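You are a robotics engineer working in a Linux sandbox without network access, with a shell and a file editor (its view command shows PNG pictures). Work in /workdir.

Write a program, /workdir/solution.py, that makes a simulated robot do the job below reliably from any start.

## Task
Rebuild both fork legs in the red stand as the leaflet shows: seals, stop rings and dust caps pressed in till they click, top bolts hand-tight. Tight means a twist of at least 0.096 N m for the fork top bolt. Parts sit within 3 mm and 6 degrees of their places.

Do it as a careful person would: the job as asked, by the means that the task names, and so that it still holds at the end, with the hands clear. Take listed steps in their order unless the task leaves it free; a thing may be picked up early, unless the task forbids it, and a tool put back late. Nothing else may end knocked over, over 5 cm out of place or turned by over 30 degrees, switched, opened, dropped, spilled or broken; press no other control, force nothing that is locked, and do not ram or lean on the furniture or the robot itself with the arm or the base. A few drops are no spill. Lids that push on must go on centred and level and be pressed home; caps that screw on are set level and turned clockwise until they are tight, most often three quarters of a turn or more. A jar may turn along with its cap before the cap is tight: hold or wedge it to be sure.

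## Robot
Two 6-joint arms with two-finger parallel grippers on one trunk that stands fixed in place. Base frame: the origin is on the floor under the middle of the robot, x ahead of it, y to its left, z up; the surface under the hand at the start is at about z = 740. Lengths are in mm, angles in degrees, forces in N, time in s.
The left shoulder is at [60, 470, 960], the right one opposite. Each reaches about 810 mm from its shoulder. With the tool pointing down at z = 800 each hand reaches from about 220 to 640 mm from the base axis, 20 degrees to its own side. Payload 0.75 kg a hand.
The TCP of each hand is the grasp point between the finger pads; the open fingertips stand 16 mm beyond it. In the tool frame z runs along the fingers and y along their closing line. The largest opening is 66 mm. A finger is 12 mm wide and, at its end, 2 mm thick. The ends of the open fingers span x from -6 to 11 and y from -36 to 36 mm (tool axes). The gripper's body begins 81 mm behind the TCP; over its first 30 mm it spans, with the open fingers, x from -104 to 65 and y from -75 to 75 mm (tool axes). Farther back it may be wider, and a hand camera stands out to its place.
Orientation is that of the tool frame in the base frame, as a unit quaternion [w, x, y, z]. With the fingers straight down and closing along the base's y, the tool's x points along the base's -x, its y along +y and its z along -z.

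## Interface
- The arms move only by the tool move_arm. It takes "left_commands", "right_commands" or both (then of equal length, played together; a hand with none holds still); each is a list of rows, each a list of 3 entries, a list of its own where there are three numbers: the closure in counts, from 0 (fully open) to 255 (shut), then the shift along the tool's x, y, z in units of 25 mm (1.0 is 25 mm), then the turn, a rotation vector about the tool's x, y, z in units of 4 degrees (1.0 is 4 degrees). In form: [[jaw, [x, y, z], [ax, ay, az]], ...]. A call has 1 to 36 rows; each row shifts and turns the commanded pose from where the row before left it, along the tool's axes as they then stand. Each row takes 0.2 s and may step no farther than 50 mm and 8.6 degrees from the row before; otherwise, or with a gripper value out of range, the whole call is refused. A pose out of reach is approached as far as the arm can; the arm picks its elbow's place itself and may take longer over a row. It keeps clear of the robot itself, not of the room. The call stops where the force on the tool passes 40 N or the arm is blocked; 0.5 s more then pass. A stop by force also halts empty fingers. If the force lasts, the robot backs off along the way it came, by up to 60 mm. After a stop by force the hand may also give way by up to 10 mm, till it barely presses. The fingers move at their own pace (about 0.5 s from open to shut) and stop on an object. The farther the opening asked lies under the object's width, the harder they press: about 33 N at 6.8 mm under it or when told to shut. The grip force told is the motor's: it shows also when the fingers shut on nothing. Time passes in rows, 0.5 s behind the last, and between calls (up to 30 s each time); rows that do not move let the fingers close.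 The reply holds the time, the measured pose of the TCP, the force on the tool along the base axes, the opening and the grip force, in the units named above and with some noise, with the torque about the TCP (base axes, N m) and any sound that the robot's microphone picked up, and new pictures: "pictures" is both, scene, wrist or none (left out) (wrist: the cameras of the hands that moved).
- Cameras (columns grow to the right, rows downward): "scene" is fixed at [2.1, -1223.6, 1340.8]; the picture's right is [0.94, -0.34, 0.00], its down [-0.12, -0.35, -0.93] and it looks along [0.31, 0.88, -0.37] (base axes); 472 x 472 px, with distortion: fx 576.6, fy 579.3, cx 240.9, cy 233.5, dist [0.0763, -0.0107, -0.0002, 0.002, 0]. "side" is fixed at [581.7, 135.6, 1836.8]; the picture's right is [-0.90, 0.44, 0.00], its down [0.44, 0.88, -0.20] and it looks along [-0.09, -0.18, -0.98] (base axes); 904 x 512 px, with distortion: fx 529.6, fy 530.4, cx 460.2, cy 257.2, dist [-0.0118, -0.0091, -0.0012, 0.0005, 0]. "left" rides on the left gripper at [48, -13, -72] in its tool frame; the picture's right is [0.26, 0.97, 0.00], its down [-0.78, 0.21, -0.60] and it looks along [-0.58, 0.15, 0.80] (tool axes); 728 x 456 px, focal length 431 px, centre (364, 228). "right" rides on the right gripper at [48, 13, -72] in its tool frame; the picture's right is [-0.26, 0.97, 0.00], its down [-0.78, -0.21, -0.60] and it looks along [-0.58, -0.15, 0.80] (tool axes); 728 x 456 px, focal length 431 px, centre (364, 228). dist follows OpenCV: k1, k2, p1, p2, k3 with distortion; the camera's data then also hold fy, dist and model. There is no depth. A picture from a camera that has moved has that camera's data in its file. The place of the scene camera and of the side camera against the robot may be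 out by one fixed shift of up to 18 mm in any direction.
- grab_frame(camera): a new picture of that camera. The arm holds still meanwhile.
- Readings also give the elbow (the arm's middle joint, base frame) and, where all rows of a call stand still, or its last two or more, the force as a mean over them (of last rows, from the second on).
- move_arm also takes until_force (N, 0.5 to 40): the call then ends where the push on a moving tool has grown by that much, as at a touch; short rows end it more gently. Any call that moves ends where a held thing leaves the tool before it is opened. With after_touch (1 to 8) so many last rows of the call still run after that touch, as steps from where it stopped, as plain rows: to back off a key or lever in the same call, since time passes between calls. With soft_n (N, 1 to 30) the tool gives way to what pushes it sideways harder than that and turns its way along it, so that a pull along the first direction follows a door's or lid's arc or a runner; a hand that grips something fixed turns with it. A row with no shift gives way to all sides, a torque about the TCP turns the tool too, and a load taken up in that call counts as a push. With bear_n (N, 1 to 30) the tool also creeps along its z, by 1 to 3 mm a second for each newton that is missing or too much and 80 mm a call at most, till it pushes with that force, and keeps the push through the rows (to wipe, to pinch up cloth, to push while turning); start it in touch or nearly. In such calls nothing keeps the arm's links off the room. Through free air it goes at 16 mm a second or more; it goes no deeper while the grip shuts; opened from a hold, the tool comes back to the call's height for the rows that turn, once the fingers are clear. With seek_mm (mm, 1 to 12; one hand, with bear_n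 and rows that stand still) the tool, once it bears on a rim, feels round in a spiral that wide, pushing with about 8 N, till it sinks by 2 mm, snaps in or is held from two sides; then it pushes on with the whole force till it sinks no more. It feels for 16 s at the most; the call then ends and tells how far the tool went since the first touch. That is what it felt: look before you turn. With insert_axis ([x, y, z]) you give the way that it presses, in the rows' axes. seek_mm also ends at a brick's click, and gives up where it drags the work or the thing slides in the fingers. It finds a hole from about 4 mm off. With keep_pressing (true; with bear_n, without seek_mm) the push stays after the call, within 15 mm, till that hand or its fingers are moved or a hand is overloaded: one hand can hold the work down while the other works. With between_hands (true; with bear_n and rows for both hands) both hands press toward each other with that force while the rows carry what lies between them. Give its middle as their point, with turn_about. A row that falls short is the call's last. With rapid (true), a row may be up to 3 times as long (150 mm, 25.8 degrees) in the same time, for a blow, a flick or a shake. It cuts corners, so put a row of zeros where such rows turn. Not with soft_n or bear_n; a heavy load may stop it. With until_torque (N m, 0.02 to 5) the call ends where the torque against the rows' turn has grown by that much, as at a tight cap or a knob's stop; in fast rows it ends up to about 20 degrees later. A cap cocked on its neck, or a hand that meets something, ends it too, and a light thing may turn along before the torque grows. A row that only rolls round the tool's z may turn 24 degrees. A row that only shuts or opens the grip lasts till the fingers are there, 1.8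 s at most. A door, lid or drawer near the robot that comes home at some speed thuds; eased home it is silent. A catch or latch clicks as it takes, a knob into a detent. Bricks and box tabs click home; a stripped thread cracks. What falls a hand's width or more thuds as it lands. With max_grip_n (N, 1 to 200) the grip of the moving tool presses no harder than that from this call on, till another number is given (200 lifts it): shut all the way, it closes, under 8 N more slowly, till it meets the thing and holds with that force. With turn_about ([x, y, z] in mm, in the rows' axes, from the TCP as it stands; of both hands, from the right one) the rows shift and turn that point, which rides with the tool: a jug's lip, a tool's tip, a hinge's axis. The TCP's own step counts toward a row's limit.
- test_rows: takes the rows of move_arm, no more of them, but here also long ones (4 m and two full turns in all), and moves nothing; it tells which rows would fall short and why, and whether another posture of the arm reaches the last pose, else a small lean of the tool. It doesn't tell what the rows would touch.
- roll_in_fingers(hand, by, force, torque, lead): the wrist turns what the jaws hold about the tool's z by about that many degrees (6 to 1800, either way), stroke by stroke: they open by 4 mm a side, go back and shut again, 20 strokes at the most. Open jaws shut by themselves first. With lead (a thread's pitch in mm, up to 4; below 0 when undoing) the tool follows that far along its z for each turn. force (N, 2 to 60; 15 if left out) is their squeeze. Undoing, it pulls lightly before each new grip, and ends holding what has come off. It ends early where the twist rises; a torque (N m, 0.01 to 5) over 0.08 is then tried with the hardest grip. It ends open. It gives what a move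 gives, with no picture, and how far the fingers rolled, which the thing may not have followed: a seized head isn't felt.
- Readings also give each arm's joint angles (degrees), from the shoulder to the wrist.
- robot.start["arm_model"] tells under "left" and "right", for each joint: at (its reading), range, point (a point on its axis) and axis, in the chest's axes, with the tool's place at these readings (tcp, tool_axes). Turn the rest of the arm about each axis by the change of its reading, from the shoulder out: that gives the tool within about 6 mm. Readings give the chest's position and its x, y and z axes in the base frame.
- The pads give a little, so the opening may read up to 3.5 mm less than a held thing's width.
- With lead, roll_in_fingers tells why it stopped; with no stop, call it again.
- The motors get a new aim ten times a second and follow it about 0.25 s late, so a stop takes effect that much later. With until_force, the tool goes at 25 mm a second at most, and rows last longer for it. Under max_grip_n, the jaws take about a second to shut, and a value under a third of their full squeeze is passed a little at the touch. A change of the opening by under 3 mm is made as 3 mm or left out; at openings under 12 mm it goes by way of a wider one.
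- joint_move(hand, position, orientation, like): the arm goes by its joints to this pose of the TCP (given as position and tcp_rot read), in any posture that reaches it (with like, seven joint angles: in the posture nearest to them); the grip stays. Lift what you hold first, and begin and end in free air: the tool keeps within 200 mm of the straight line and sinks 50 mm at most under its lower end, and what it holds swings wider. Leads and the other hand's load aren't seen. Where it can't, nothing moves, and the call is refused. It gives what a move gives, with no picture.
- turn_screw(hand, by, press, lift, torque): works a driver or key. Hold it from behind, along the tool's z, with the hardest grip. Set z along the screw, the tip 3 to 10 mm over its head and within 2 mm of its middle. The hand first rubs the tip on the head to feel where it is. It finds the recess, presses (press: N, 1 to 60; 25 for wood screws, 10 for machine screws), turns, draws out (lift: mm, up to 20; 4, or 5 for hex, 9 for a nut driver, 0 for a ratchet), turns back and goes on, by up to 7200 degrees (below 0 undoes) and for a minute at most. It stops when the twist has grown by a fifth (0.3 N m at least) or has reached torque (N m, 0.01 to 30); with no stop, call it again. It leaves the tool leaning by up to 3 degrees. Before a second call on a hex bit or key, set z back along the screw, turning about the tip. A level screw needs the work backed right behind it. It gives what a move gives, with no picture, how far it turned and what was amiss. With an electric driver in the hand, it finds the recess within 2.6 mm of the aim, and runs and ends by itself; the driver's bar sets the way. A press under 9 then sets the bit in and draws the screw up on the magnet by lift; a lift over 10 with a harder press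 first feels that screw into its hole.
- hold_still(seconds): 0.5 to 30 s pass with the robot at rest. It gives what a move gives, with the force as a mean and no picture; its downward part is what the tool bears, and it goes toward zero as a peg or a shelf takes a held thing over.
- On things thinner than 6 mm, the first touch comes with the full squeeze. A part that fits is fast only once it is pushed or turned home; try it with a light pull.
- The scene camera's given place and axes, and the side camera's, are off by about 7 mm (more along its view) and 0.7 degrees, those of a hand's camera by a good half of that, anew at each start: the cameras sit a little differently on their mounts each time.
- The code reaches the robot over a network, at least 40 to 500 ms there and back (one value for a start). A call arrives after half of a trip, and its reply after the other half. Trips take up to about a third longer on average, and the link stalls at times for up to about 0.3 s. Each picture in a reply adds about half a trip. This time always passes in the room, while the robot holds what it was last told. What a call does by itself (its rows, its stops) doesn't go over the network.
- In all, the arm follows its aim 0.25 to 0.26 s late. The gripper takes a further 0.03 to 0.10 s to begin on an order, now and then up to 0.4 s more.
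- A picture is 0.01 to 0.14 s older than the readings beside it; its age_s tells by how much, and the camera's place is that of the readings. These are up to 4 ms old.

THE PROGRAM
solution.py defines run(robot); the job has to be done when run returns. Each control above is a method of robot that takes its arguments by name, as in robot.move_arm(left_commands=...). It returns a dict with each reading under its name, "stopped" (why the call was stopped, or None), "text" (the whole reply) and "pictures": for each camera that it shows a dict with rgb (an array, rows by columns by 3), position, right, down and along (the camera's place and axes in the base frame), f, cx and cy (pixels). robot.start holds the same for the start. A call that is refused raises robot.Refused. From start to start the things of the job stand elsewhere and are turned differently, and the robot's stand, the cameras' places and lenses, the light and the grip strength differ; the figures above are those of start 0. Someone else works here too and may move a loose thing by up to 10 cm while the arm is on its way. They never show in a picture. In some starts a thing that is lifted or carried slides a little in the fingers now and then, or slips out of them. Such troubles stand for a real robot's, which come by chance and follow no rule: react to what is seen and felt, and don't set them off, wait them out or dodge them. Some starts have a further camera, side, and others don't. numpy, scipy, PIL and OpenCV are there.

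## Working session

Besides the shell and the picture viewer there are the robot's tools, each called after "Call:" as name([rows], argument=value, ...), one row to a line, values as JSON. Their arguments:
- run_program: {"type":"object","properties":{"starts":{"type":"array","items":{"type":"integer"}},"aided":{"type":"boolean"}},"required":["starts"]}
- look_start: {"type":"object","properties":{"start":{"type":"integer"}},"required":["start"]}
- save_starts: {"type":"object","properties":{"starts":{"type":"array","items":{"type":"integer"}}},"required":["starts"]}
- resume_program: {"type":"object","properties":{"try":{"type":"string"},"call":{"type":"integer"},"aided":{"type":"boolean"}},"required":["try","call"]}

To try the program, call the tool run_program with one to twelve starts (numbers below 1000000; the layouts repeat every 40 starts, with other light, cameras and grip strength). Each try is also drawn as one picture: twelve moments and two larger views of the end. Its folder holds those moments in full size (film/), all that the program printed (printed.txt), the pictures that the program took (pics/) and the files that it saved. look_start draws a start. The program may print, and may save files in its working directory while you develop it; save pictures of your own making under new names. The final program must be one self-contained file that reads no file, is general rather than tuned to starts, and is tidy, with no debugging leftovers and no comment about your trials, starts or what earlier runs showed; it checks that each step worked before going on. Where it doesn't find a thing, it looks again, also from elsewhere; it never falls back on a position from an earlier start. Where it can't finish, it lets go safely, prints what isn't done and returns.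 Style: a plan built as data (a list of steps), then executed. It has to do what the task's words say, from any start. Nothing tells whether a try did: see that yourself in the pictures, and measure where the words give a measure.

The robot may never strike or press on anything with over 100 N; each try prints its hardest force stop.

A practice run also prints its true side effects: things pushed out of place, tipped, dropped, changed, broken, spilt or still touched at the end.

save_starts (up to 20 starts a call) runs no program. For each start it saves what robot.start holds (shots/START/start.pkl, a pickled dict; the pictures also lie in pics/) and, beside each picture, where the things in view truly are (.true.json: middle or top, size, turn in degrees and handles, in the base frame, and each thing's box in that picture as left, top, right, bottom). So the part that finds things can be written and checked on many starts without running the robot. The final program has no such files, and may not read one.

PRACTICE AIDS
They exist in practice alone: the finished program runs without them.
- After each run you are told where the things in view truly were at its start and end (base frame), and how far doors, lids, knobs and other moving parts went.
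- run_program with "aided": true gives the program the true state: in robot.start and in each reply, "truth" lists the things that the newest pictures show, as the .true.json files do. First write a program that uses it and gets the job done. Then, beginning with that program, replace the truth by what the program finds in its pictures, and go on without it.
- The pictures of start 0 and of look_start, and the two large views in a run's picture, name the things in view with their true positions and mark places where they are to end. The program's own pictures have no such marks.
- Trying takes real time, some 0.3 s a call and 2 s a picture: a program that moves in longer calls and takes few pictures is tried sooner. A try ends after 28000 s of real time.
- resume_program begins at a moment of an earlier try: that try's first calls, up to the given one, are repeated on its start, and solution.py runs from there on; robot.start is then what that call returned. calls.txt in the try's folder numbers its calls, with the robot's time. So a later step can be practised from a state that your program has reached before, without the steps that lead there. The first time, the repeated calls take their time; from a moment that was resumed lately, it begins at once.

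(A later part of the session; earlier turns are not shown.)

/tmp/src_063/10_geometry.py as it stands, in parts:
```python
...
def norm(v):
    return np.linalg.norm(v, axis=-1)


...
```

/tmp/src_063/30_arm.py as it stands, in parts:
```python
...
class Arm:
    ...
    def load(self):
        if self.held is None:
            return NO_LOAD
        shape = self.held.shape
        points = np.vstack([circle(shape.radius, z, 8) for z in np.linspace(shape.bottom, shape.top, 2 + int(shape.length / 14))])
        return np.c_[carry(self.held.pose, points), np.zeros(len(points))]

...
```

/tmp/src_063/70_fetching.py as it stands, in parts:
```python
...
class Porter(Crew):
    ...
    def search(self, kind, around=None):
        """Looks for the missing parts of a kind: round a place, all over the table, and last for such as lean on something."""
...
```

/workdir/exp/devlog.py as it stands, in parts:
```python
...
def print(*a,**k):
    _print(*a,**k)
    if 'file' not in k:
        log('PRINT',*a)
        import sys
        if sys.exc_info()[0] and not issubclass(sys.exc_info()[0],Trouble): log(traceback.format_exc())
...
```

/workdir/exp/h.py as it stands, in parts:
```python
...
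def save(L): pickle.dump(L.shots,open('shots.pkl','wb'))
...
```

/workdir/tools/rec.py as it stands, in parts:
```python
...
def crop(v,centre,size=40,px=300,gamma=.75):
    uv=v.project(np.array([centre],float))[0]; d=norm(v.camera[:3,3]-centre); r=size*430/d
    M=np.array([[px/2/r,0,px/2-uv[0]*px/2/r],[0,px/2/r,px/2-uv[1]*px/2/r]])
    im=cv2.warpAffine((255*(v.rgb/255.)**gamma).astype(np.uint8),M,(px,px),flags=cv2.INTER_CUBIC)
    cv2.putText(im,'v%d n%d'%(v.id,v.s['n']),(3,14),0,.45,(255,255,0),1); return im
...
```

Call:
run_program(starts=[281,282,284,286,288,291,292,293], aided=false)

```text
start 281: the program ran to its end; ended at 4022 s after 1371 calls; force stops 0; side effects: none; picture: runs/063_start281/film.png
truly, at the start (base frame, mm): backing washer middle [327.0, 35.0, 764.0], turned -90.0 degrees; chrome fork tube middle [564.0, 125.0, 768.0], turned 0.0 degrees; damper rod middle [394.0, 80.0, 761.0], turned 0.0 degrees; short fork spring middle [504.0, 100.0, 764.0], turned 0.0 degrees; spring spacer middle [464.0, 41.0, 762.0], turned -145.0 degrees; backing washer middle [327.0, -235.0, 764.0], turned -90.0 degrees; chrome fork tube middle [564.0, -325.0, 768.0], turned -180.0 degrees; damper rod middle [394.0, -280.0, 761.0], turned 180.0 degrees; short fork spring middle [504.0, -300.0, 764.0], turned 180.0 degrees; spring spacer middle [304.0, -325.0, 762.0], turned 12.0 degrees; fork oil seal middle [336.0, -6.0, 754.0], turned 86.0 degrees; wire stop ring middle [327.0, 170.0, 764.0], turned -90.0 degrees; fork dust cap middle [308.0, 255.0, 757.0], turned 61.0 degrees; fork top bolt middle [431.0, 99.0, 761.0], turned 78.0 degrees; fork oil seal middle [364.0, -532.0, 745.0], turned 53.0 degrees; wire stop ring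 middle [327.0, -370.0, 764.0], turned -90.0 degrees
truly, at the end (base frame, mm): backing washer middle [463.0, -39.0, 940.0], turned -22.0 degrees; chrome fork tube middle [464.0, -39.0, 936.0], turned 89.0 degrees; damper rod middle [464.0, -39.0, 856.0], turned 136.0 degrees; short fork spring middle [464.0, -38.0, 966.0], turned 131.0 degrees; spring spacer middle [464.0, -39.0, 1039.0], turned -120.0 degrees; chrome fork tube middle [464.0, -159.0, 936.0], turned -125.0 degrees; damper rod middle [463.0, -159.0, 856.0], turned -6.0 degrees; short fork spring middle [463.0, -158.0, 966.0], turned -14.0 degrees; spring spacer middle [464.0, -159.0, 1039.0], turned 64.0 degrees; fork oil seal middle [464.0, -39.0, 946.0], turned 119.0 degrees; wire stop ring middle [464.0, -39.0, 953.0], turned 145.0 degrees; fork dust cap middle [464.0, -39.0, 963.0], turned -91.0 degrees; fork top bolt middle [464.0, -39.0, 1068.0], turned 94.0 degrees; fork oil seal middle [464.0, -159.0, 947.0], turned 69.0 degrees; wire stop ring middle [463.0, -159.0, 953.0], turned -89.0 degrees; fork dust cap middle [464.0, -159.0, 964.0], turned -86.0 degrees
right leg, dust cap over the tube and pressed home: the cap has not gone into its place
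left leg, dust cap over the tube and pressed home: the cap has not gone into its place

start 282: the program ran to its end; ended at 3665 s after 1369 calls; force stops 0; side effects: none; picture: runs/063_start282/film.png
truly, at the start (base frame, mm): backing washer middle [327.0, 135.0, 764.0], turned -90.0 degrees; chrome fork tube middle [564.0, 225.0, 768.0], turned 0.0 degrees; damper rod middle [394.0, 180.0, 761.0], turned 0.0 degrees; short fork spring middle [504.0, 200.0, 764.0], turned 0.0 degrees; spring spacer middle [346.0, 68.0, 762.0], turned -89.0 degrees; backing washer middle [327.0, -135.0, 764.0], turned -90.0 degrees; chrome fork tube middle [564.0, -225.0, 768.0], turned -180.0 degrees; damper rod middle [394.0, -180.0, 761.0], turned 180.0 degrees; short fork spring middle [504.0, -200.0, 764.0], turned -180.0 degrees; spring spacer middle [514.0, -321.0, 762.0], turned 5.0 degrees; fork oil seal middle [417.0, 296.0, 754.0], turned -80.0 degrees; wire stop ring middle [327.0, 270.0, 764.0], turned -90.0 degrees; fork dust cap middle [327.0, 335.0, 757.0], turned -90.0 degrees; fork top bolt middle [438.0, 200.0, 761.0], turned -39.0 degrees; fork oil seal middle [427.0, -273.0, 754.0], turned 113.0 degrees; wire stop ring middle [327.0, -270.0, 764.0], turned -90.0 degrees
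truly, at the end (base frame, mm): backing washer middle [465.0, 60.0, 940.0], turned 127.0 degrees; chrome fork tube middle [465.0, 60.0, 936.0], turned 23.0 degrees; damper rod middle [465.0, 60.0, 856.0], turned 130.0 degrees; short fork spring middle [464.0, 61.0, 966.0], turned 121.0 degrees; spring spacer middle [464.0, 60.0, 1039.0], turned -67.0 degrees; backing washer middle [465.0, -60.0, 940.0], turned 177.0 degrees; chrome fork tube middle [465.0, -60.0, 936.0], turned 117.0 degrees; short fork spring middle [465.0, -59.0, 966.0], turned 15.0 degrees; spring spacer middle [465.0, -60.0, 1039.0], turned 4.0 degrees; fork oil seal middle [465.0, 60.0, 947.0], turned -56.0 degrees; wire stop ring middle [465.0, 60.0, 953.0], turned 119.0 degrees; fork dust cap middle [465.0, 60.0, 963.0], turned -57.0 degrees; fork top bolt middle [465.0, 60.0, 1068.0], turned 173.0 degrees; fork oil seal middle [465.0, -60.0, 947.0], turned 112.0 degrees; fork dust cap middle [465.0, -60.0, 964.0], turned -28.0 degrees; fork top bolt middle [465.0, -60.0, 1068.0], turned 57.0 degrees
right leg, stop ring pressed till it clicks: the ring is no longer in the right hand
right leg, stop ring pressed till it clicks: the ring is no longer in the right hand
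right leg, stop ring pressed till it clicks: the ring is not where it was
right leg, stop ring pressed till it clicks: the ring is not where it was

start 284: the program ran to its end; ended at 3662 s after 1261 calls; force stops 1, the hardest at 40 N; side effects: none; picture: runs/063_start284/film.png
truly, at the start (base frame, mm): backing washer middle [377.0, 35.0, 764.0], turned -90.0 degrees; chrome fork tube middle [614.0, 125.0, 768.0], turned 0.0 degrees; damper rod middle [444.0, 80.0, 761.0], turned 0.0 degrees; short fork spring middle [554.0, 100.0, 764.0], turned 0.0 degrees; spring spacer middle [501.0, 224.0, 762.0], turned -155.0 degrees; backing washer middle [377.0, -235.0, 764.0], turned -90.0 degrees; chrome fork tube middle [614.0, -325.0, 768.0], turned -180.0 degrees; damper rod middle [444.0, -280.0, 761.0], turned 180.0 degrees; short fork spring middle [554.0, -300.0, 764.0], turned -180.0 degrees; spring spacer middle [327.0, -357.0, 753.0], turned -44.0 degrees; fork oil seal middle [500.0, 132.0, 754.0], turned 64.0 degrees; wire stop ring middle [377.0, 170.0, 764.0], turned -90.0 degrees; fork dust cap middle [426.0, 254.0, 757.0], turned 166.0 degrees; fork top bolt middle [561.0, 264.0, 761.0], turned -139.0 degrees; fork oil seal middle [466.0, -570.0, 745.0], turned 171.0 degrees; wire stop ring middle [377.0, -370.0, 764.0], turned -90.0 degrees
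truly, at the end (base frame, mm): backing washer middle [516.0, -40.0, 940.0], turned -12.0 degrees; chrome fork tube middle [516.0, -39.0, 936.0], turned 36.0 degrees; damper rod middle [516.0, -40.0, 856.0], turned 141.0 degrees; short fork spring middle [516.0, -38.0, 966.0], turned 154.0 degrees; spring spacer middle [516.0, -39.0, 1039.0], turned -106.0 degrees; backing washer middle [515.0, -160.0, 940.0], turned -90.0 degrees; chrome fork tube middle [516.0, -160.0, 936.0], turned -95.0 degrees; damper rod middle [515.0, -160.0, 856.0], turned -1.0 degrees; short fork spring middle [516.0, -161.0, 966.0], turned -8.0 degrees; spring spacer middle [516.0, -160.0, 1039.0], turned 18.0 degrees; fork oil seal middle [516.0, -40.0, 947.0], turned 16.0 degrees; wire stop ring middle [516.0, -39.0, 953.0], turned -164.0 degrees; fork dust cap middle [516.0, -40.0, 964.0], turned 30.0 degrees; fork top bolt middle [516.0, -39.0, 1068.0], turned 30.0 degrees; fork oil seal middle [515.0, -160.0, 947.0], turned -165.0 degrees; wire stop ring middle [515.0, -160.0, 953.0], turned -90.0 degrees
left leg, top bolt hand-tight: the bolt is not where it was

start 286: the program ran to its end; ended at 3880 s after 1531 calls; force stops 0; side effects: none; picture: runs/063_start286/film.png
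truly, at the start (base frame, mm): backing washer middle [427.0, 135.0, 764.0], turned -90.0 degrees; chrome fork tube middle [664.0, 225.0, 768.0], turned 0.0 degrees; damper rod middle [494.0, 180.0, 761.0], turned 0.0 degrees; short fork spring middle [604.0, 200.0, 764.0], turned 0.0 degrees; spring spacer middle [497.0, 341.0, 762.0], turned -119.0 degrees; backing washer middle [427.0, -135.0, 764.0], turned -90.0 degrees; chrome fork tube middle [664.0, -225.0, 768.0], turned -180.0 degrees; damper rod middle [494.0, -180.0, 761.0], turned 180.0 degrees; short fork spring middle [604.0, -200.0, 764.0], turned 180.0 degrees; spring spacer middle [611.0, -335.0, 762.0], turned 165.0 degrees; fork oil seal middle [392.0, 98.0, 754.0], turned -30.0 degrees; wire stop ring middle [427.0, 270.0, 764.0], turned -90.0 degrees; fork dust cap middle [412.0, 353.0, 757.0], turned 37.0 degrees; fork top bolt middle [524.0, 276.0, 761.0], turned -14.0 degrees; fork oil seal middle [512.0, -352.0, 754.0], turned 16.0 degrees; wire stop ring middle [427.0, -270.0, 764.0], turned -90.0 degrees
truly, at the end (base frame, mm): backing washer middle [564.0, 60.0, 940.0], turned -138.0 degrees; chrome fork tube middle [564.0, 60.0, 936.0], turned 93.0 degrees; damper rod middle [564.0, 60.0, 856.0], turned 149.0 degrees; short fork spring middle [564.0, 60.0, 966.0], turned 164.0 degrees; spring spacer middle [565.0, 60.0, 1039.0], turned 163.0 degrees; backing washer middle [564.0, -60.0, 940.0], turned -62.0 degrees; chrome fork tube middle [564.0, -60.0, 936.0], turned 35.0 degrees; damper rod middle [564.0, -60.0, 856.0], turned 27.0 degrees; short fork spring middle [564.0, -61.0, 966.0], turned 33.0 degrees; spring spacer middle [564.0, -60.0, 1039.0], turned 142.0 degrees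; fork oil seal middle [564.0, 60.0, 947.0], turned -119.0 degrees; wire stop ring middle [564.0, 60.0, 953.0], turned -138.0 degrees; fork dust cap middle [564.0, 60.0, 963.0], turned -31.0 degrees; fork top bolt middle [564.0, 60.0, 1068.0], turned -129.0 degrees; fork oil seal middle [564.0, -60.0, 947.0], turned -20.0 degrees; wire stop ring middle [564.0, -60.0, 953.0], turned -61.0 degrees
left leg, dust cap over the tube and pressed home: the cap does not go into its mouth
left leg, dust cap over the tube and pressed home: the cap has not gone into its place
left leg, damper into the tube, head up: the damper sits in the hand so that it cannot be put in
right leg, oil seal pressed till it clicks: the seal is not where it was
right leg, dust cap over the tube and pressed home: the cap is no longer in the right hand

start 288: the program ran to its end; ended at 3913 s after 1468 calls; force stops 0; side effects: none; picture: runs/063_start288/film.png
truly, at the start (base frame, mm): backing washer middle [377.0, 85.0, 764.0], turned -90.0 degrees; chrome fork tube middle [614.0, 175.0, 768.0], turned 0.0 degrees; damper rod middle [444.0, 130.0, 761.0], turned 0.0 degrees; short fork spring middle [554.0, 150.0, 764.0], turned 0.0 degrees; spring spacer middle [588.0, 353.0, 753.0], turned -171.0 degrees; backing washer middle [377.0, -185.0, 764.0], turned -90.0 degrees; chrome fork tube middle [614.0, -275.0, 768.0], turned -180.0 degrees; damper rod middle [444.0, -230.0, 761.0], turned 180.0 degrees; short fork spring middle [554.0, -250.0, 764.0], turned 180.0 degrees; spring spacer middle [555.0, -339.0, 762.0], turned -46.0 degrees; fork oil seal middle [336.0, 207.0, 753.0], turned -51.0 degrees; wire stop ring middle [377.0, 220.0, 764.0], turned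 -90.0 degrees; fork dust cap middle [428.0, 293.0, 757.0], turned 114.0 degrees; fork top bolt middle [395.0, 136.0, 761.0], turned -133.0 degrees; fork oil seal middle [472.0, -389.0, 754.0], turned -42.0 degrees; wire stop ring middle [377.0, -320.0, 764.0], turned -90.0 degrees
truly, at the end (base frame, mm): backing washer middle [514.0, 11.0, 940.0], turned -14.0 degrees; chrome fork tube middle [514.0, 11.0, 936.0], turned 174.0 degrees; damper rod middle [514.0, 10.0, 856.0], turned 134.0 degrees; short fork spring middle [514.0, 11.0, 966.0], turned 136.0 degrees; spring spacer middle [514.0, 11.0, 1039.0], turned -130.0 degrees; backing washer middle [515.0, -109.0, 940.0], turned 178.0 degrees; chrome fork tube middle [514.0, -109.0, 936.0], turned -33.0 degrees; damper rod middle [514.0, -109.0, 856.0], turned -5.0 degrees; short fork spring middle [514.0, -110.0, 966.0], turned 7.0 degrees; spring spacer middle [514.0, -110.0, 1039.0], turned -118.0 degrees; fork oil seal middle [514.0, 11.0, 947.0], turned 114.0 degrees; fork dust cap middle [514.0, 11.0, 965.0], turned 6.0 degrees; fork top bolt middle [514.0, 11.0, 1068.0], turned -32.0 degrees; fork oil seal middle [514.0, -109.0, 947.0], turned -38.0 degrees; wire stop ring middle [514.0, -109.0, 953.0], turned -89.0 degrees; fork dust cap middle [514.0, -109.0, 964.0], turned 83.0 degrees
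left leg, spacer onto the spring: the spacer is not where it was
left leg, spacer onto the spring: the left hand finds no way to take the spacer
left leg, spacer onto the spring: the spacer is not where it was

start 291: the program ran to its end; ended at 3357 s after 1295 calls; force stops 0; side effects: none; picture: runs/063_start291/film.png
truly, at the start (base frame, mm): backing washer middle [377.0, 35.0, 764.0], turned -90.0 degrees; chrome fork tube middle [614.0, 125.0, 768.0], turned 0.0 degrees; damper rod middle [444.0, 80.0, 761.0], turned 0.0 degrees; short fork spring middle [554.0, 100.0, 764.0], turned 0.0 degrees; spring spacer middle [501.0, 37.0, 762.0], turned -113.0 degrees; backing washer middle [377.0, -235.0, 764.0], turned -90.0 degrees; chrome fork tube middle [614.0, -325.0, 768.0], turned -180.0 degrees; damper rod middle [444.0, -280.0, 761.0], turned 180.0 degrees; short fork spring middle [554.0, -300.0, 764.0], turned -180.0 degrees; spring spacer middle [492.0, -369.0, 762.0], turned -52.0 degrees; fork oil seal middle [364.0, -163.0, 754.0], turned 123.0 degrees; wire stop ring middle [377.0, 170.0, 764.0], turned -90.0 degrees; fork dust cap middle [406.0, 253.0, 757.0], turned 158.0 degrees; fork top bolt middle [500.0, 202.0, 761.0], turned -161.0 degrees; fork oil seal middle [377.0, -305.0, 754.0], turned -90.0 degrees; wire stop ring middle [377.0, -370.0, 764.0], turned -90.0 degrees
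truly, at the end (base frame, mm): backing washer middle [514.0, -40.0, 940.0], turned -22.0 degrees; chrome fork tube middle [514.0, -40.0, 936.0], turned 138.0 degrees; damper rod middle [514.0, -40.0, 856.0], turned 124.0 degrees; short fork spring middle [515.0, -41.0, 966.0], turned 165.0 degrees; spring spacer middle [515.0, -40.0, 1039.0], turned -90.0 degrees; backing washer middle [514.0, -160.0, 940.0], turned -89.0 degrees; chrome fork tube middle [515.0, -160.0, 936.0], turned -34.0 degrees; damper rod middle [514.0, -160.0, 856.0], turned 2.0 degrees; short fork spring middle [516.0, -160.0, 966.0], turned -8.0 degrees; spring spacer middle [515.0, -160.0, 1039.0], turned -20.0 degrees; fork oil seal middle [514.0, -40.0, 947.0], turned 52.0 degrees; wire stop ring middle [514.0, -40.0, 953.0], turned 167.0 degrees; fork dust cap middle [514.0, -40.0, 963.0], turned 39.0 degrees; fork top bolt middle [514.0, -40.0, 1068.0], turned 92.0 degrees; fork oil seal middle [514.0, -160.0, 947.0], turned -78.0 degrees; fork dust cap middle [514.0, -160.0, 964.0], turned 43.0 degrees
right leg, top bolt hand-tight: the bolt is not where it was
left leg, dust cap over the tube and pressed home: the cap has not gone into its place

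start 292: the program ran to its end; ended at 4054 s after 1528 calls; force stops 1, the hardest at 40 N; side effects: none; picture: runs/063_start292/film.png
truly, at the start (base frame, mm): backing washer middle [377.0, 85.0, 764.0], turned -90.0 degrees; chrome fork tube middle [614.0, 175.0, 768.0], turned 0.0 degrees; damper rod middle [444.0, 130.0, 761.0], turned 0.0 degrees; short fork spring middle [554.0, 150.0, 764.0], turned 0.0 degrees; spring spacer middle [374.0, 43.0, 762.0], turned 94.0 degrees; backing washer middle [377.0, -185.0, 764.0], turned -90.0 degrees; chrome fork tube middle [614.0, -275.0, 768.0], turned -180.0 degrees; damper rod middle [444.0, -230.0, 761.0], turned 180.0 degrees; short fork spring middle [554.0, -250.0, 764.0], turned 180.0 degrees; spring spacer middle [513.0, -245.0, 762.0], turned -105.0 degrees; fork oil seal middle [391.0, -127.0, 754.0], turned -95.0 degrees; wire stop ring middle [377.0, 220.0, 764.0], turned -90.0 degrees; fork dust cap middle [497.0, 119.0, 757.0], turned -179.0 degrees; fork top bolt middle [491.0, 175.0, 761.0], turned -29.0 degrees; fork oil seal middle [521.0, -478.0, 745.0], turned 166.0 degrees; wire stop ring middle [377.0, -320.0, 764.0], turned -90.0 degrees
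truly, at the end (base frame, mm): backing washer middle [512.0, 11.0, 940.0], turned -10.0 degrees; chrome fork tube middle [512.0, 11.0, 936.0], turned 72.0 degrees; damper rod middle [513.0, 11.0, 856.0], turned 110.0 degrees; short fork spring middle [512.0, 12.0, 966.0], turned 138.0 degrees; spring spacer middle [512.0, 11.0, 1039.0], turned 103.0 degrees; backing washer middle [512.0, -109.0, 940.0], turned -170.0 degrees; chrome fork tube middle [513.0, -109.0, 936.0], turned -30.0 degrees; damper rod middle [513.0, -109.0, 856.0], turned 9.0 degrees; short fork spring middle [511.0, -109.0, 966.0], turned 2.0 degrees; spring spacer middle [512.0, -109.0, 1039.0], turned -169.0 degrees; fork oil seal middle [512.0, 11.0, 947.0], turned 23.0 degrees; wire stop ring middle [512.0, 11.0, 953.0], turned -157.0 degrees; fork dust cap middle [512.0, 11.0, 963.0], turned 124.0 degrees; fork top bolt middle [512.0, 11.0, 1068.0], turned -73.0 degrees; fork oil seal middle [512.0, -109.0, 947.0], turned 179.0 degrees; wire stop ring middle [512.0, -109.0, 953.0], turned -88.0 degrees
right leg, oil seal pressed till it clicks: the seal is not where it was
right leg, dust cap over the tube and pressed home: the cap has not gone into its place
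left leg, oil seal pressed till it clicks: the seal is no longer in the left hand
left leg, oil seal pressed till it clicks: the seal is no longer in the left hand
left leg, top bolt hand-tight: the bolt is no longer in the left hand

start 293: the program ran to its end; ended at 3197 s after 1260 calls; force stops 1, the hardest at 40 N; side effects: none; picture: runs/063_start293/film.png
truly, at the start (base frame, mm): backing washer middle [327.0, 35.0, 764.0], turned -90.0 degrees; chrome fork tube middle [564.0, 125.0, 768.0], turned 0.0 degrees; damper rod middle [394.0, 80.0, 761.0], turned 0.0 degrees; short fork spring middle [504.0, 100.0, 764.0], turned 0.0 degrees; spring spacer middle [450.0, 118.0, 762.0], turned -9.0 degrees; backing washer middle [327.0, -235.0, 764.0], turned -90.0 degrees; chrome fork tube middle [564.0, -325.0, 768.0], turned -180.0 degrees; damper rod middle [394.0, -280.0, 761.0], turned 180.0 degrees; short fork spring middle [504.0, -300.0, 764.0], turned 180.0 degrees; spring spacer middle [458.0, -568.0, 753.0], turned -8.0 degrees; fork oil seal middle [315.0, 122.0, 754.0], turned 31.0 degrees; wire stop ring middle [327.0, 170.0, 764.0], turned -90.0 degrees; fork dust cap middle [341.0, 244.0, 757.0], turned -70.0 degrees; fork top bolt middle [448.0, 57.0, 761.0], turned -127.0 degrees; fork oil seal middle [419.0, -411.0, 754.0], turned 162.0 degrees; wire stop ring middle [327.0, -370.0, 764.0], turned -90.0 degrees
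truly, at the end (base frame, mm): backing washer middle [464.0, -40.0, 940.0], turned -3.0 degrees; chrome fork tube middle [465.0, -40.0, 936.0], turned 119.0 degrees; damper rod middle [464.0, -41.0, 856.0], turned 145.0 degrees; short fork spring middle [465.0, -40.0, 966.0], turned 128.0 degrees; spring spacer middle [464.0, -41.0, 1039.0], turned -62.0 degrees; backing washer middle [464.0, -161.0, 940.0], turned -89.0 degrees; chrome fork tube middle [465.0, -161.0, 936.0], turned -65.0 degrees; damper rod middle [464.0, -160.0, 856.0], turned -20.0 degrees; short fork spring middle [465.0, -161.0, 966.0], turned -16.0 degrees; spring spacer middle [465.0, -160.0, 1039.0], turned -10.0 degrees; fork oil seal middle [465.0, -40.0, 947.0], turned -79.0 degrees; wire stop ring middle [465.0, -40.0, 953.0], turned 144.0 degrees; fork dust cap middle [465.0, -40.0, 964.0], turned -176.0 degrees; fork top bolt middle [465.0, -40.0, 1068.0], turned -98.0 degrees; fork oil seal middle [464.0, -160.0, 947.0], turned 157.0 degrees; wire stop ring middle [464.0, -160.0, 953.0], turned -91.0 degrees
```

```bash
cd /workdir; cmp solution.py runs/063_start281/solution.py && echo same; ls runs/063_start281 runs/063_start281/film; ls runs/063_start281/pics | tail -4; python3 -c "
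from PIL import Image
print(Image.open('runs/063_start281/film.png').size)"; tail -5 runs/063_start281/calls.txt
```

```text
same
runs/063_start281:
calls.txt
film
film.png
pics
printed.txt
solution.py

runs/063_start281/film:
00_0s.png
01_91s.png
02_164s.png
03_359s.png
04_687s.png
05_1045s.png
06_1291s.png
07_1775s.png
08_2425s.png
09_3151s.png
10_3496s.png
11_4022s.png
998_left.json
998_left.png
998_right.json
998_right.png
(1280, 1000)
1367 4007.0 s move_arm
1368 4008.7 s move_arm
1369 4011.6 s move_arm
1370 4020.0 s move_arm
1371 4021.3 s move_arm
```

View /workdir/runs/063_start281/film.png

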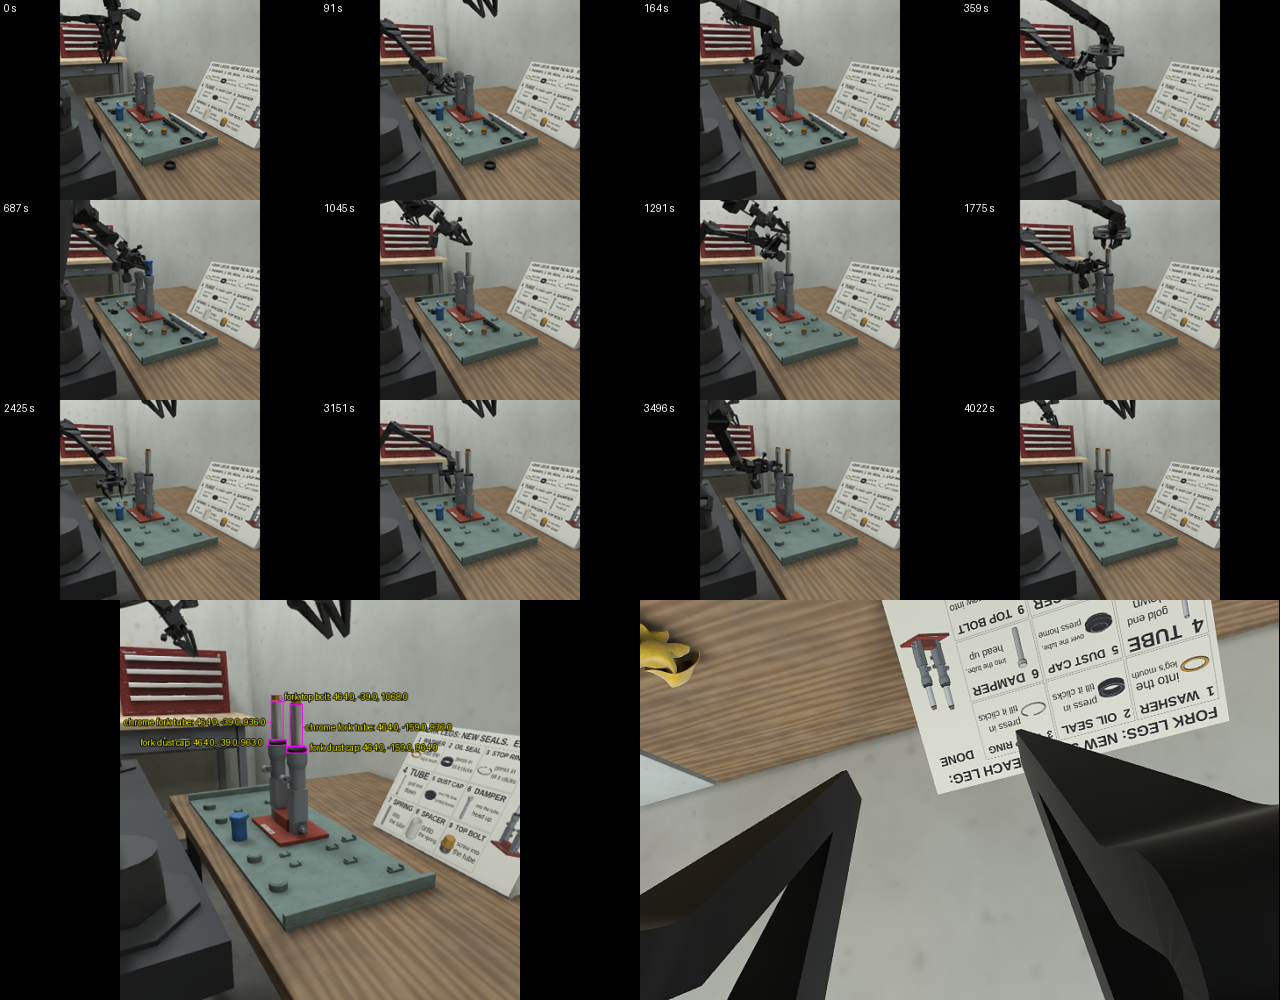

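```bash
cd /workdir; cat > /tmp/mont.py <<'EOF'
import glob,json,re,numpy as np
from PIL import Image,ImageDraw
runs=['062_start269','062_start277']+['063_start%d'%k for k in (281,282,284,286,288,291,292,293)]
M=Image.new('RGB',(5*400,2*400))
for i,r in enumerate(runs):
    f=sorted(glob.glob('runs/%s/film/11_*.png'%r))[0]
    im=Image.open(f).convert('RGB').resize((400,400),Image.LANCZOS); ImageDraw.Draw(im).text((4,4),r,fill=(255,255,0))
    M.paste(im,(i%5*400,i//5*400))
M.save('view/ends.png')
# last close views of each bolt
legs={'062_start269':(565,-100),'062_start277':None}
ends={281:(464,-99),282:(465,0),284:(516,-100),286:(564,0),288:(514,-49),291:(514,-100),292:(512,-49),293:(465,-100)}
M=Image.new('RGB',(8*240,2*240))
print(json.load(open(sorted(glob.glob('runs/063_start281/pics/*_right.json'))[-1])))
for i,(k,(x,y)) in enumerate(ends.items()):
    for j,(hand,s) in enumerate((('left',1),('right',-1))):
        best=None
        for f in sorted(glob.glob('runs/063_start%d/pics/*_%s.json'%(k,hand)),key=lambda f:int(re.search(r'/(\d+)_[a-z]+\.json',f)[1])):
            c=json.load(open(f)); c=c.get('camera',c)
            p=np.array([x,y+60*s,1068.])-np.array(c['position']); z=p@np.array(c['along'])
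            if 50<z<115 and np.linalg.norm(p)<120: best=(f,c['cx']+c['f']*(p@np.array(c['right']))/z,c['cy']+c['f']*(p@np.array(c['down']))/z)
        if best:
            f,u,v=best; im=Image.open(f[:-5]+'.png').convert('RGB').crop((int(u-170),int(v-170),int(u+170),int(v+170))).resize((240,240),Image.LANCZOS)
            ImageDraw.Draw(im).text((4,4),'%d %s %s'%(k,hand,f.split('/')[-1][:-5]),fill=(255,0,0)); M.paste(im,(i*240,j*240))
M.save('view/bolts.png')
EOF
OMP_NUM_THREADS=1 timeout 100 python3 /tmp/mont.py
```

```text
{'position': [343.7, -153.5, 1150.2], 'right': [-0.6192, 0.7698, 0.1549], 'down': [0.2257, -0.0144, 0.9741], 'along': [0.7521, 0.6381, -0.1648], 'f': 430.6, 'cx': 364.0, 'cy': 228.0, 'age_s': 0.047}
```

View /workdir/view/ends.png

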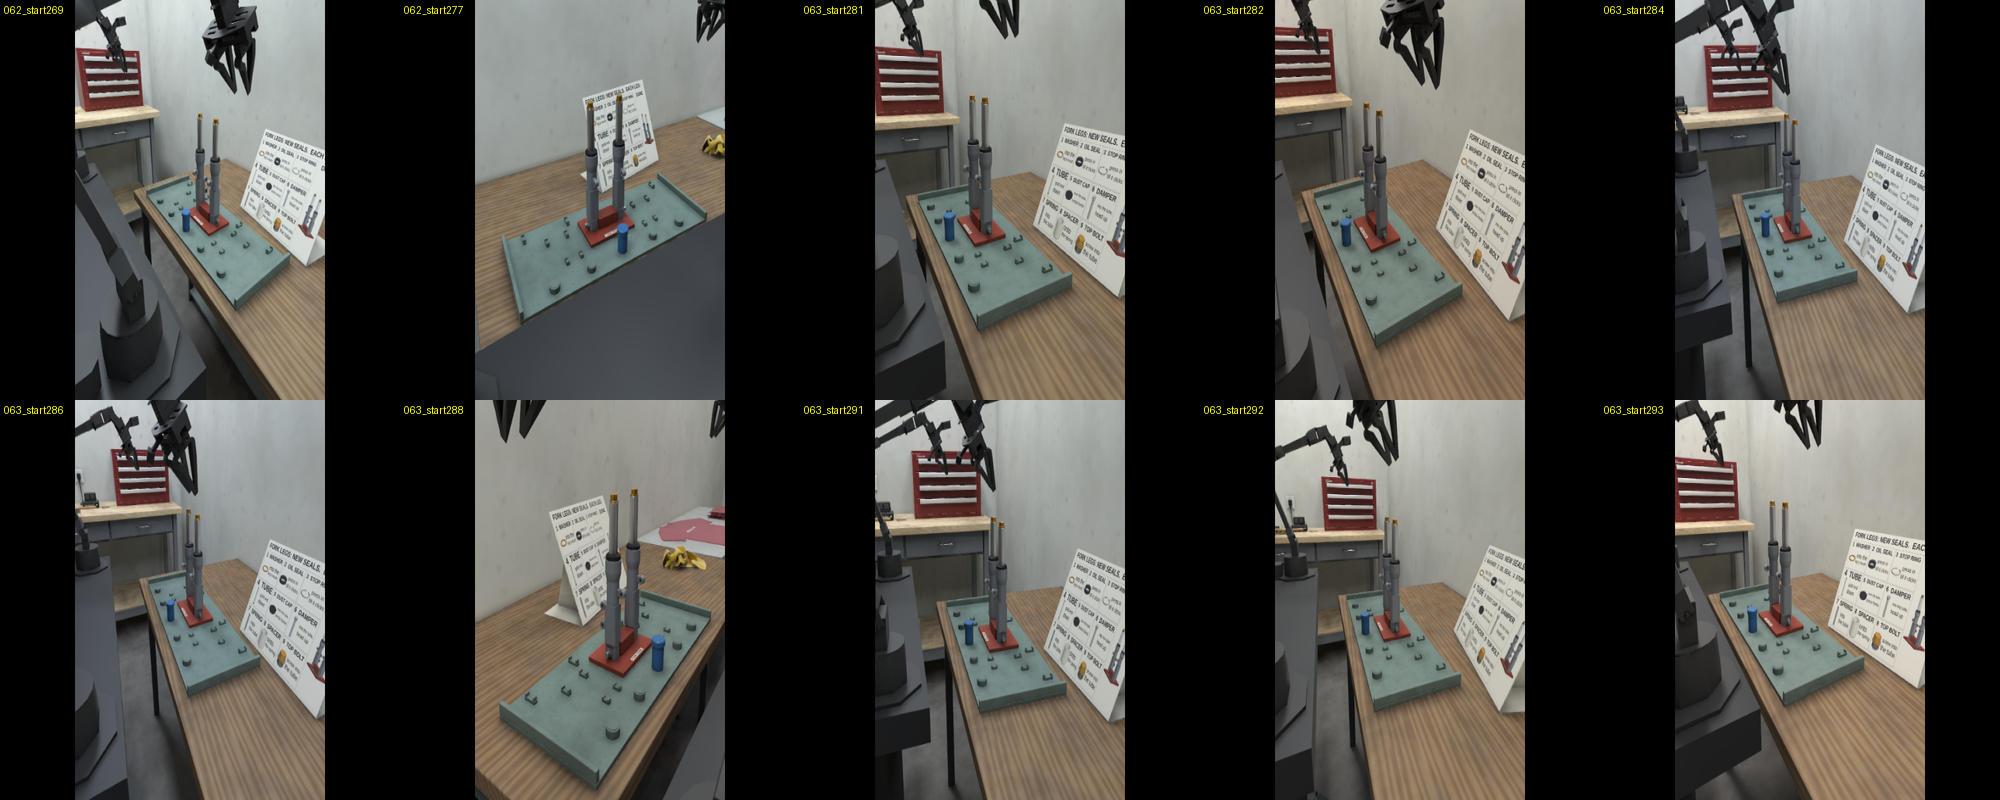

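View /workdir/view/bolts.png

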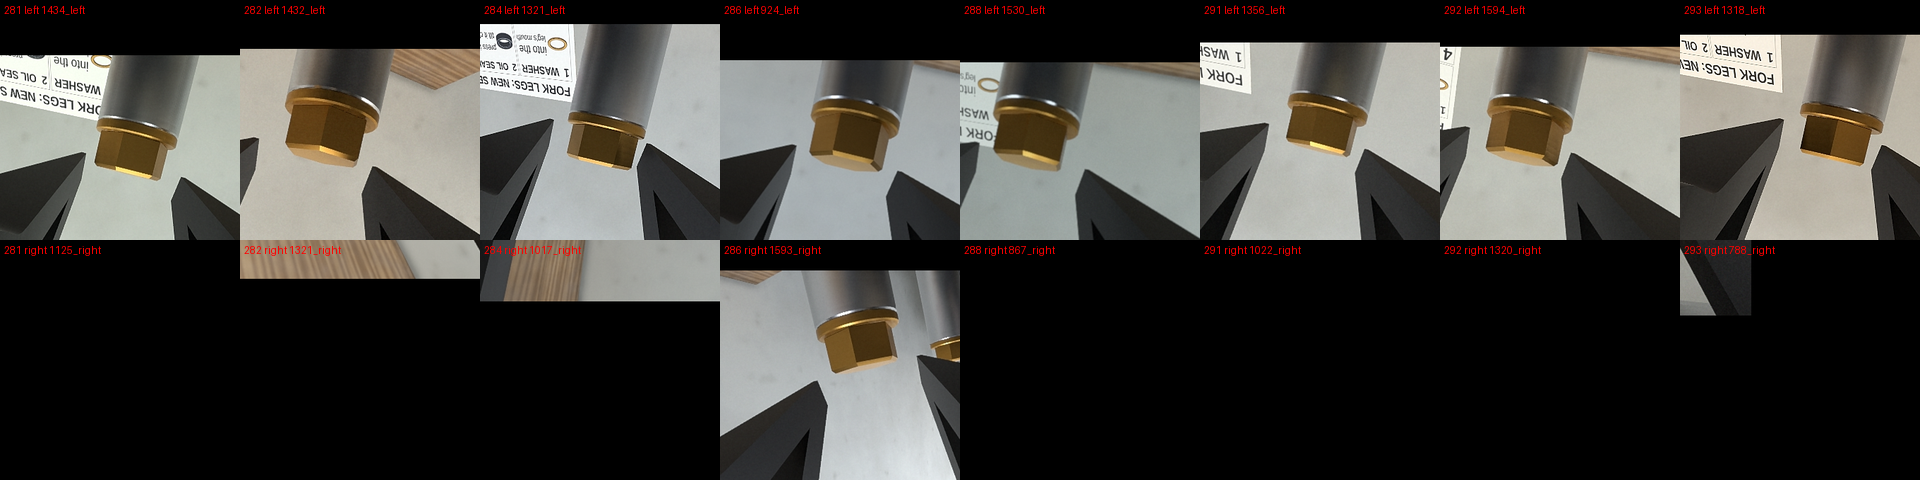

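```bash
cd /workdir; python3 - <<'EOF'
s=open('/tmp/mont.py').read()
s=s.replace("if 50<z<115 and np.linalg.norm(p)<120:","if 50<z<115 and np.linalg.norm(p)<120 and abs(p@np.array(c['right']))<0.4*z and abs(p@np.array(c['down']))<0.42*z:")
open('/tmp/mont.py','w').write(s)
EOF
OMP_NUM_THREADS=1 timeout 100 python3 /tmp/mont.py >/dev/null; cat runs/062_start269/printed.txt runs/062_start277/printed.txt | cut -c1-170; for r in 062_start269 062_start277; do grep -E 'measure_bolt|swing .* True|DONE (8|17)' runs/$r/log.txt | grep -B3 DONE | cut -c1-120; done
```

```text
left leg, dust cap over the tube and pressed home: the left arm was stopped in row 3 (left hand): the force on the tool passed its limit at 40 N (the readings are from af
left leg, dust cap over the tube and pressed home: the left arm was stopped in row 4 (left hand): the force on the tool passed its limit at 40 N (the readings are from af
 664   2090   swing right -> True heading 40 gap 18.3 tq [0.0, -0.36, -0.33] helper gap 25.5
 667   2094   measure_bolt right -> [465.0, -60.0, 1066.6]^[0.0, 0.0, 57.3] yaw 40 
 672   2104   swing right -> True heading 39 gap 18.3 tq [-0.01, -0.4, -0.32] helper gap 25.5
 678   2120  DONE 8 right bolt
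--
1393   4197   swing left -> True heading -37 gap 18.6 tq [-0.34, -0.15, -0.17] helper gap 25.5
1396   4203   measure_bolt left -> [465.0, 60.0, 1067.8]^[0.0, 0.0, 57.3] yaw -35 
1400   4211   swing left -> True heading -37 gap 18.3 tq [-0.35, -0.24, -0.22] helper gap 25.5
1406   4230  DONE 17 left bolt
 602   1792   swing right -> True heading 57 gap 18.3 tq [0.02, -0.36, -0.39] helper gap 25.2
 605   1797   measure_bolt right -> [465.0, -60.0, 1066.9]^[0.0, 0.0, 57.3] yaw 58 
 609   1806   swing right -> True heading 50 gap 18.3 tq [0.14, -0.43, -0.25] helper gap 25.5
 615   1822  DONE 8 right bolt
--
1190   3329   swing left -> True heading -48 gap 18.3 tq [-0.49, -0.22, -0.22] helper gap 25.2
1193   3333   measure_bolt left -> [465.0, 60.0, 1066.7]^[0.0, 0.0, 57.3] yaw -47 
1198   3344   swing left -> True heading -59 gap 18.6 tq [0.2, 0.29, -0.08] helper gap 25.5
1204   3360  DONE 17 left bolt
```

View /workdir/view/bolts.png

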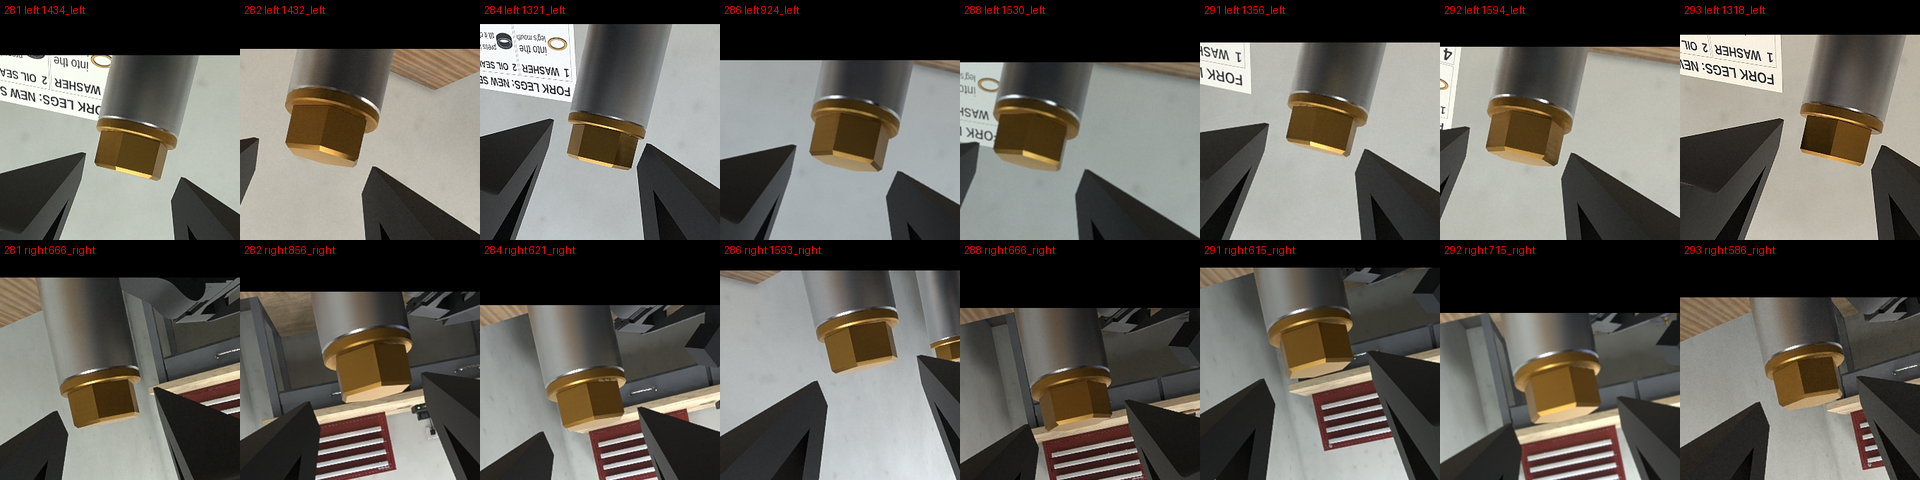

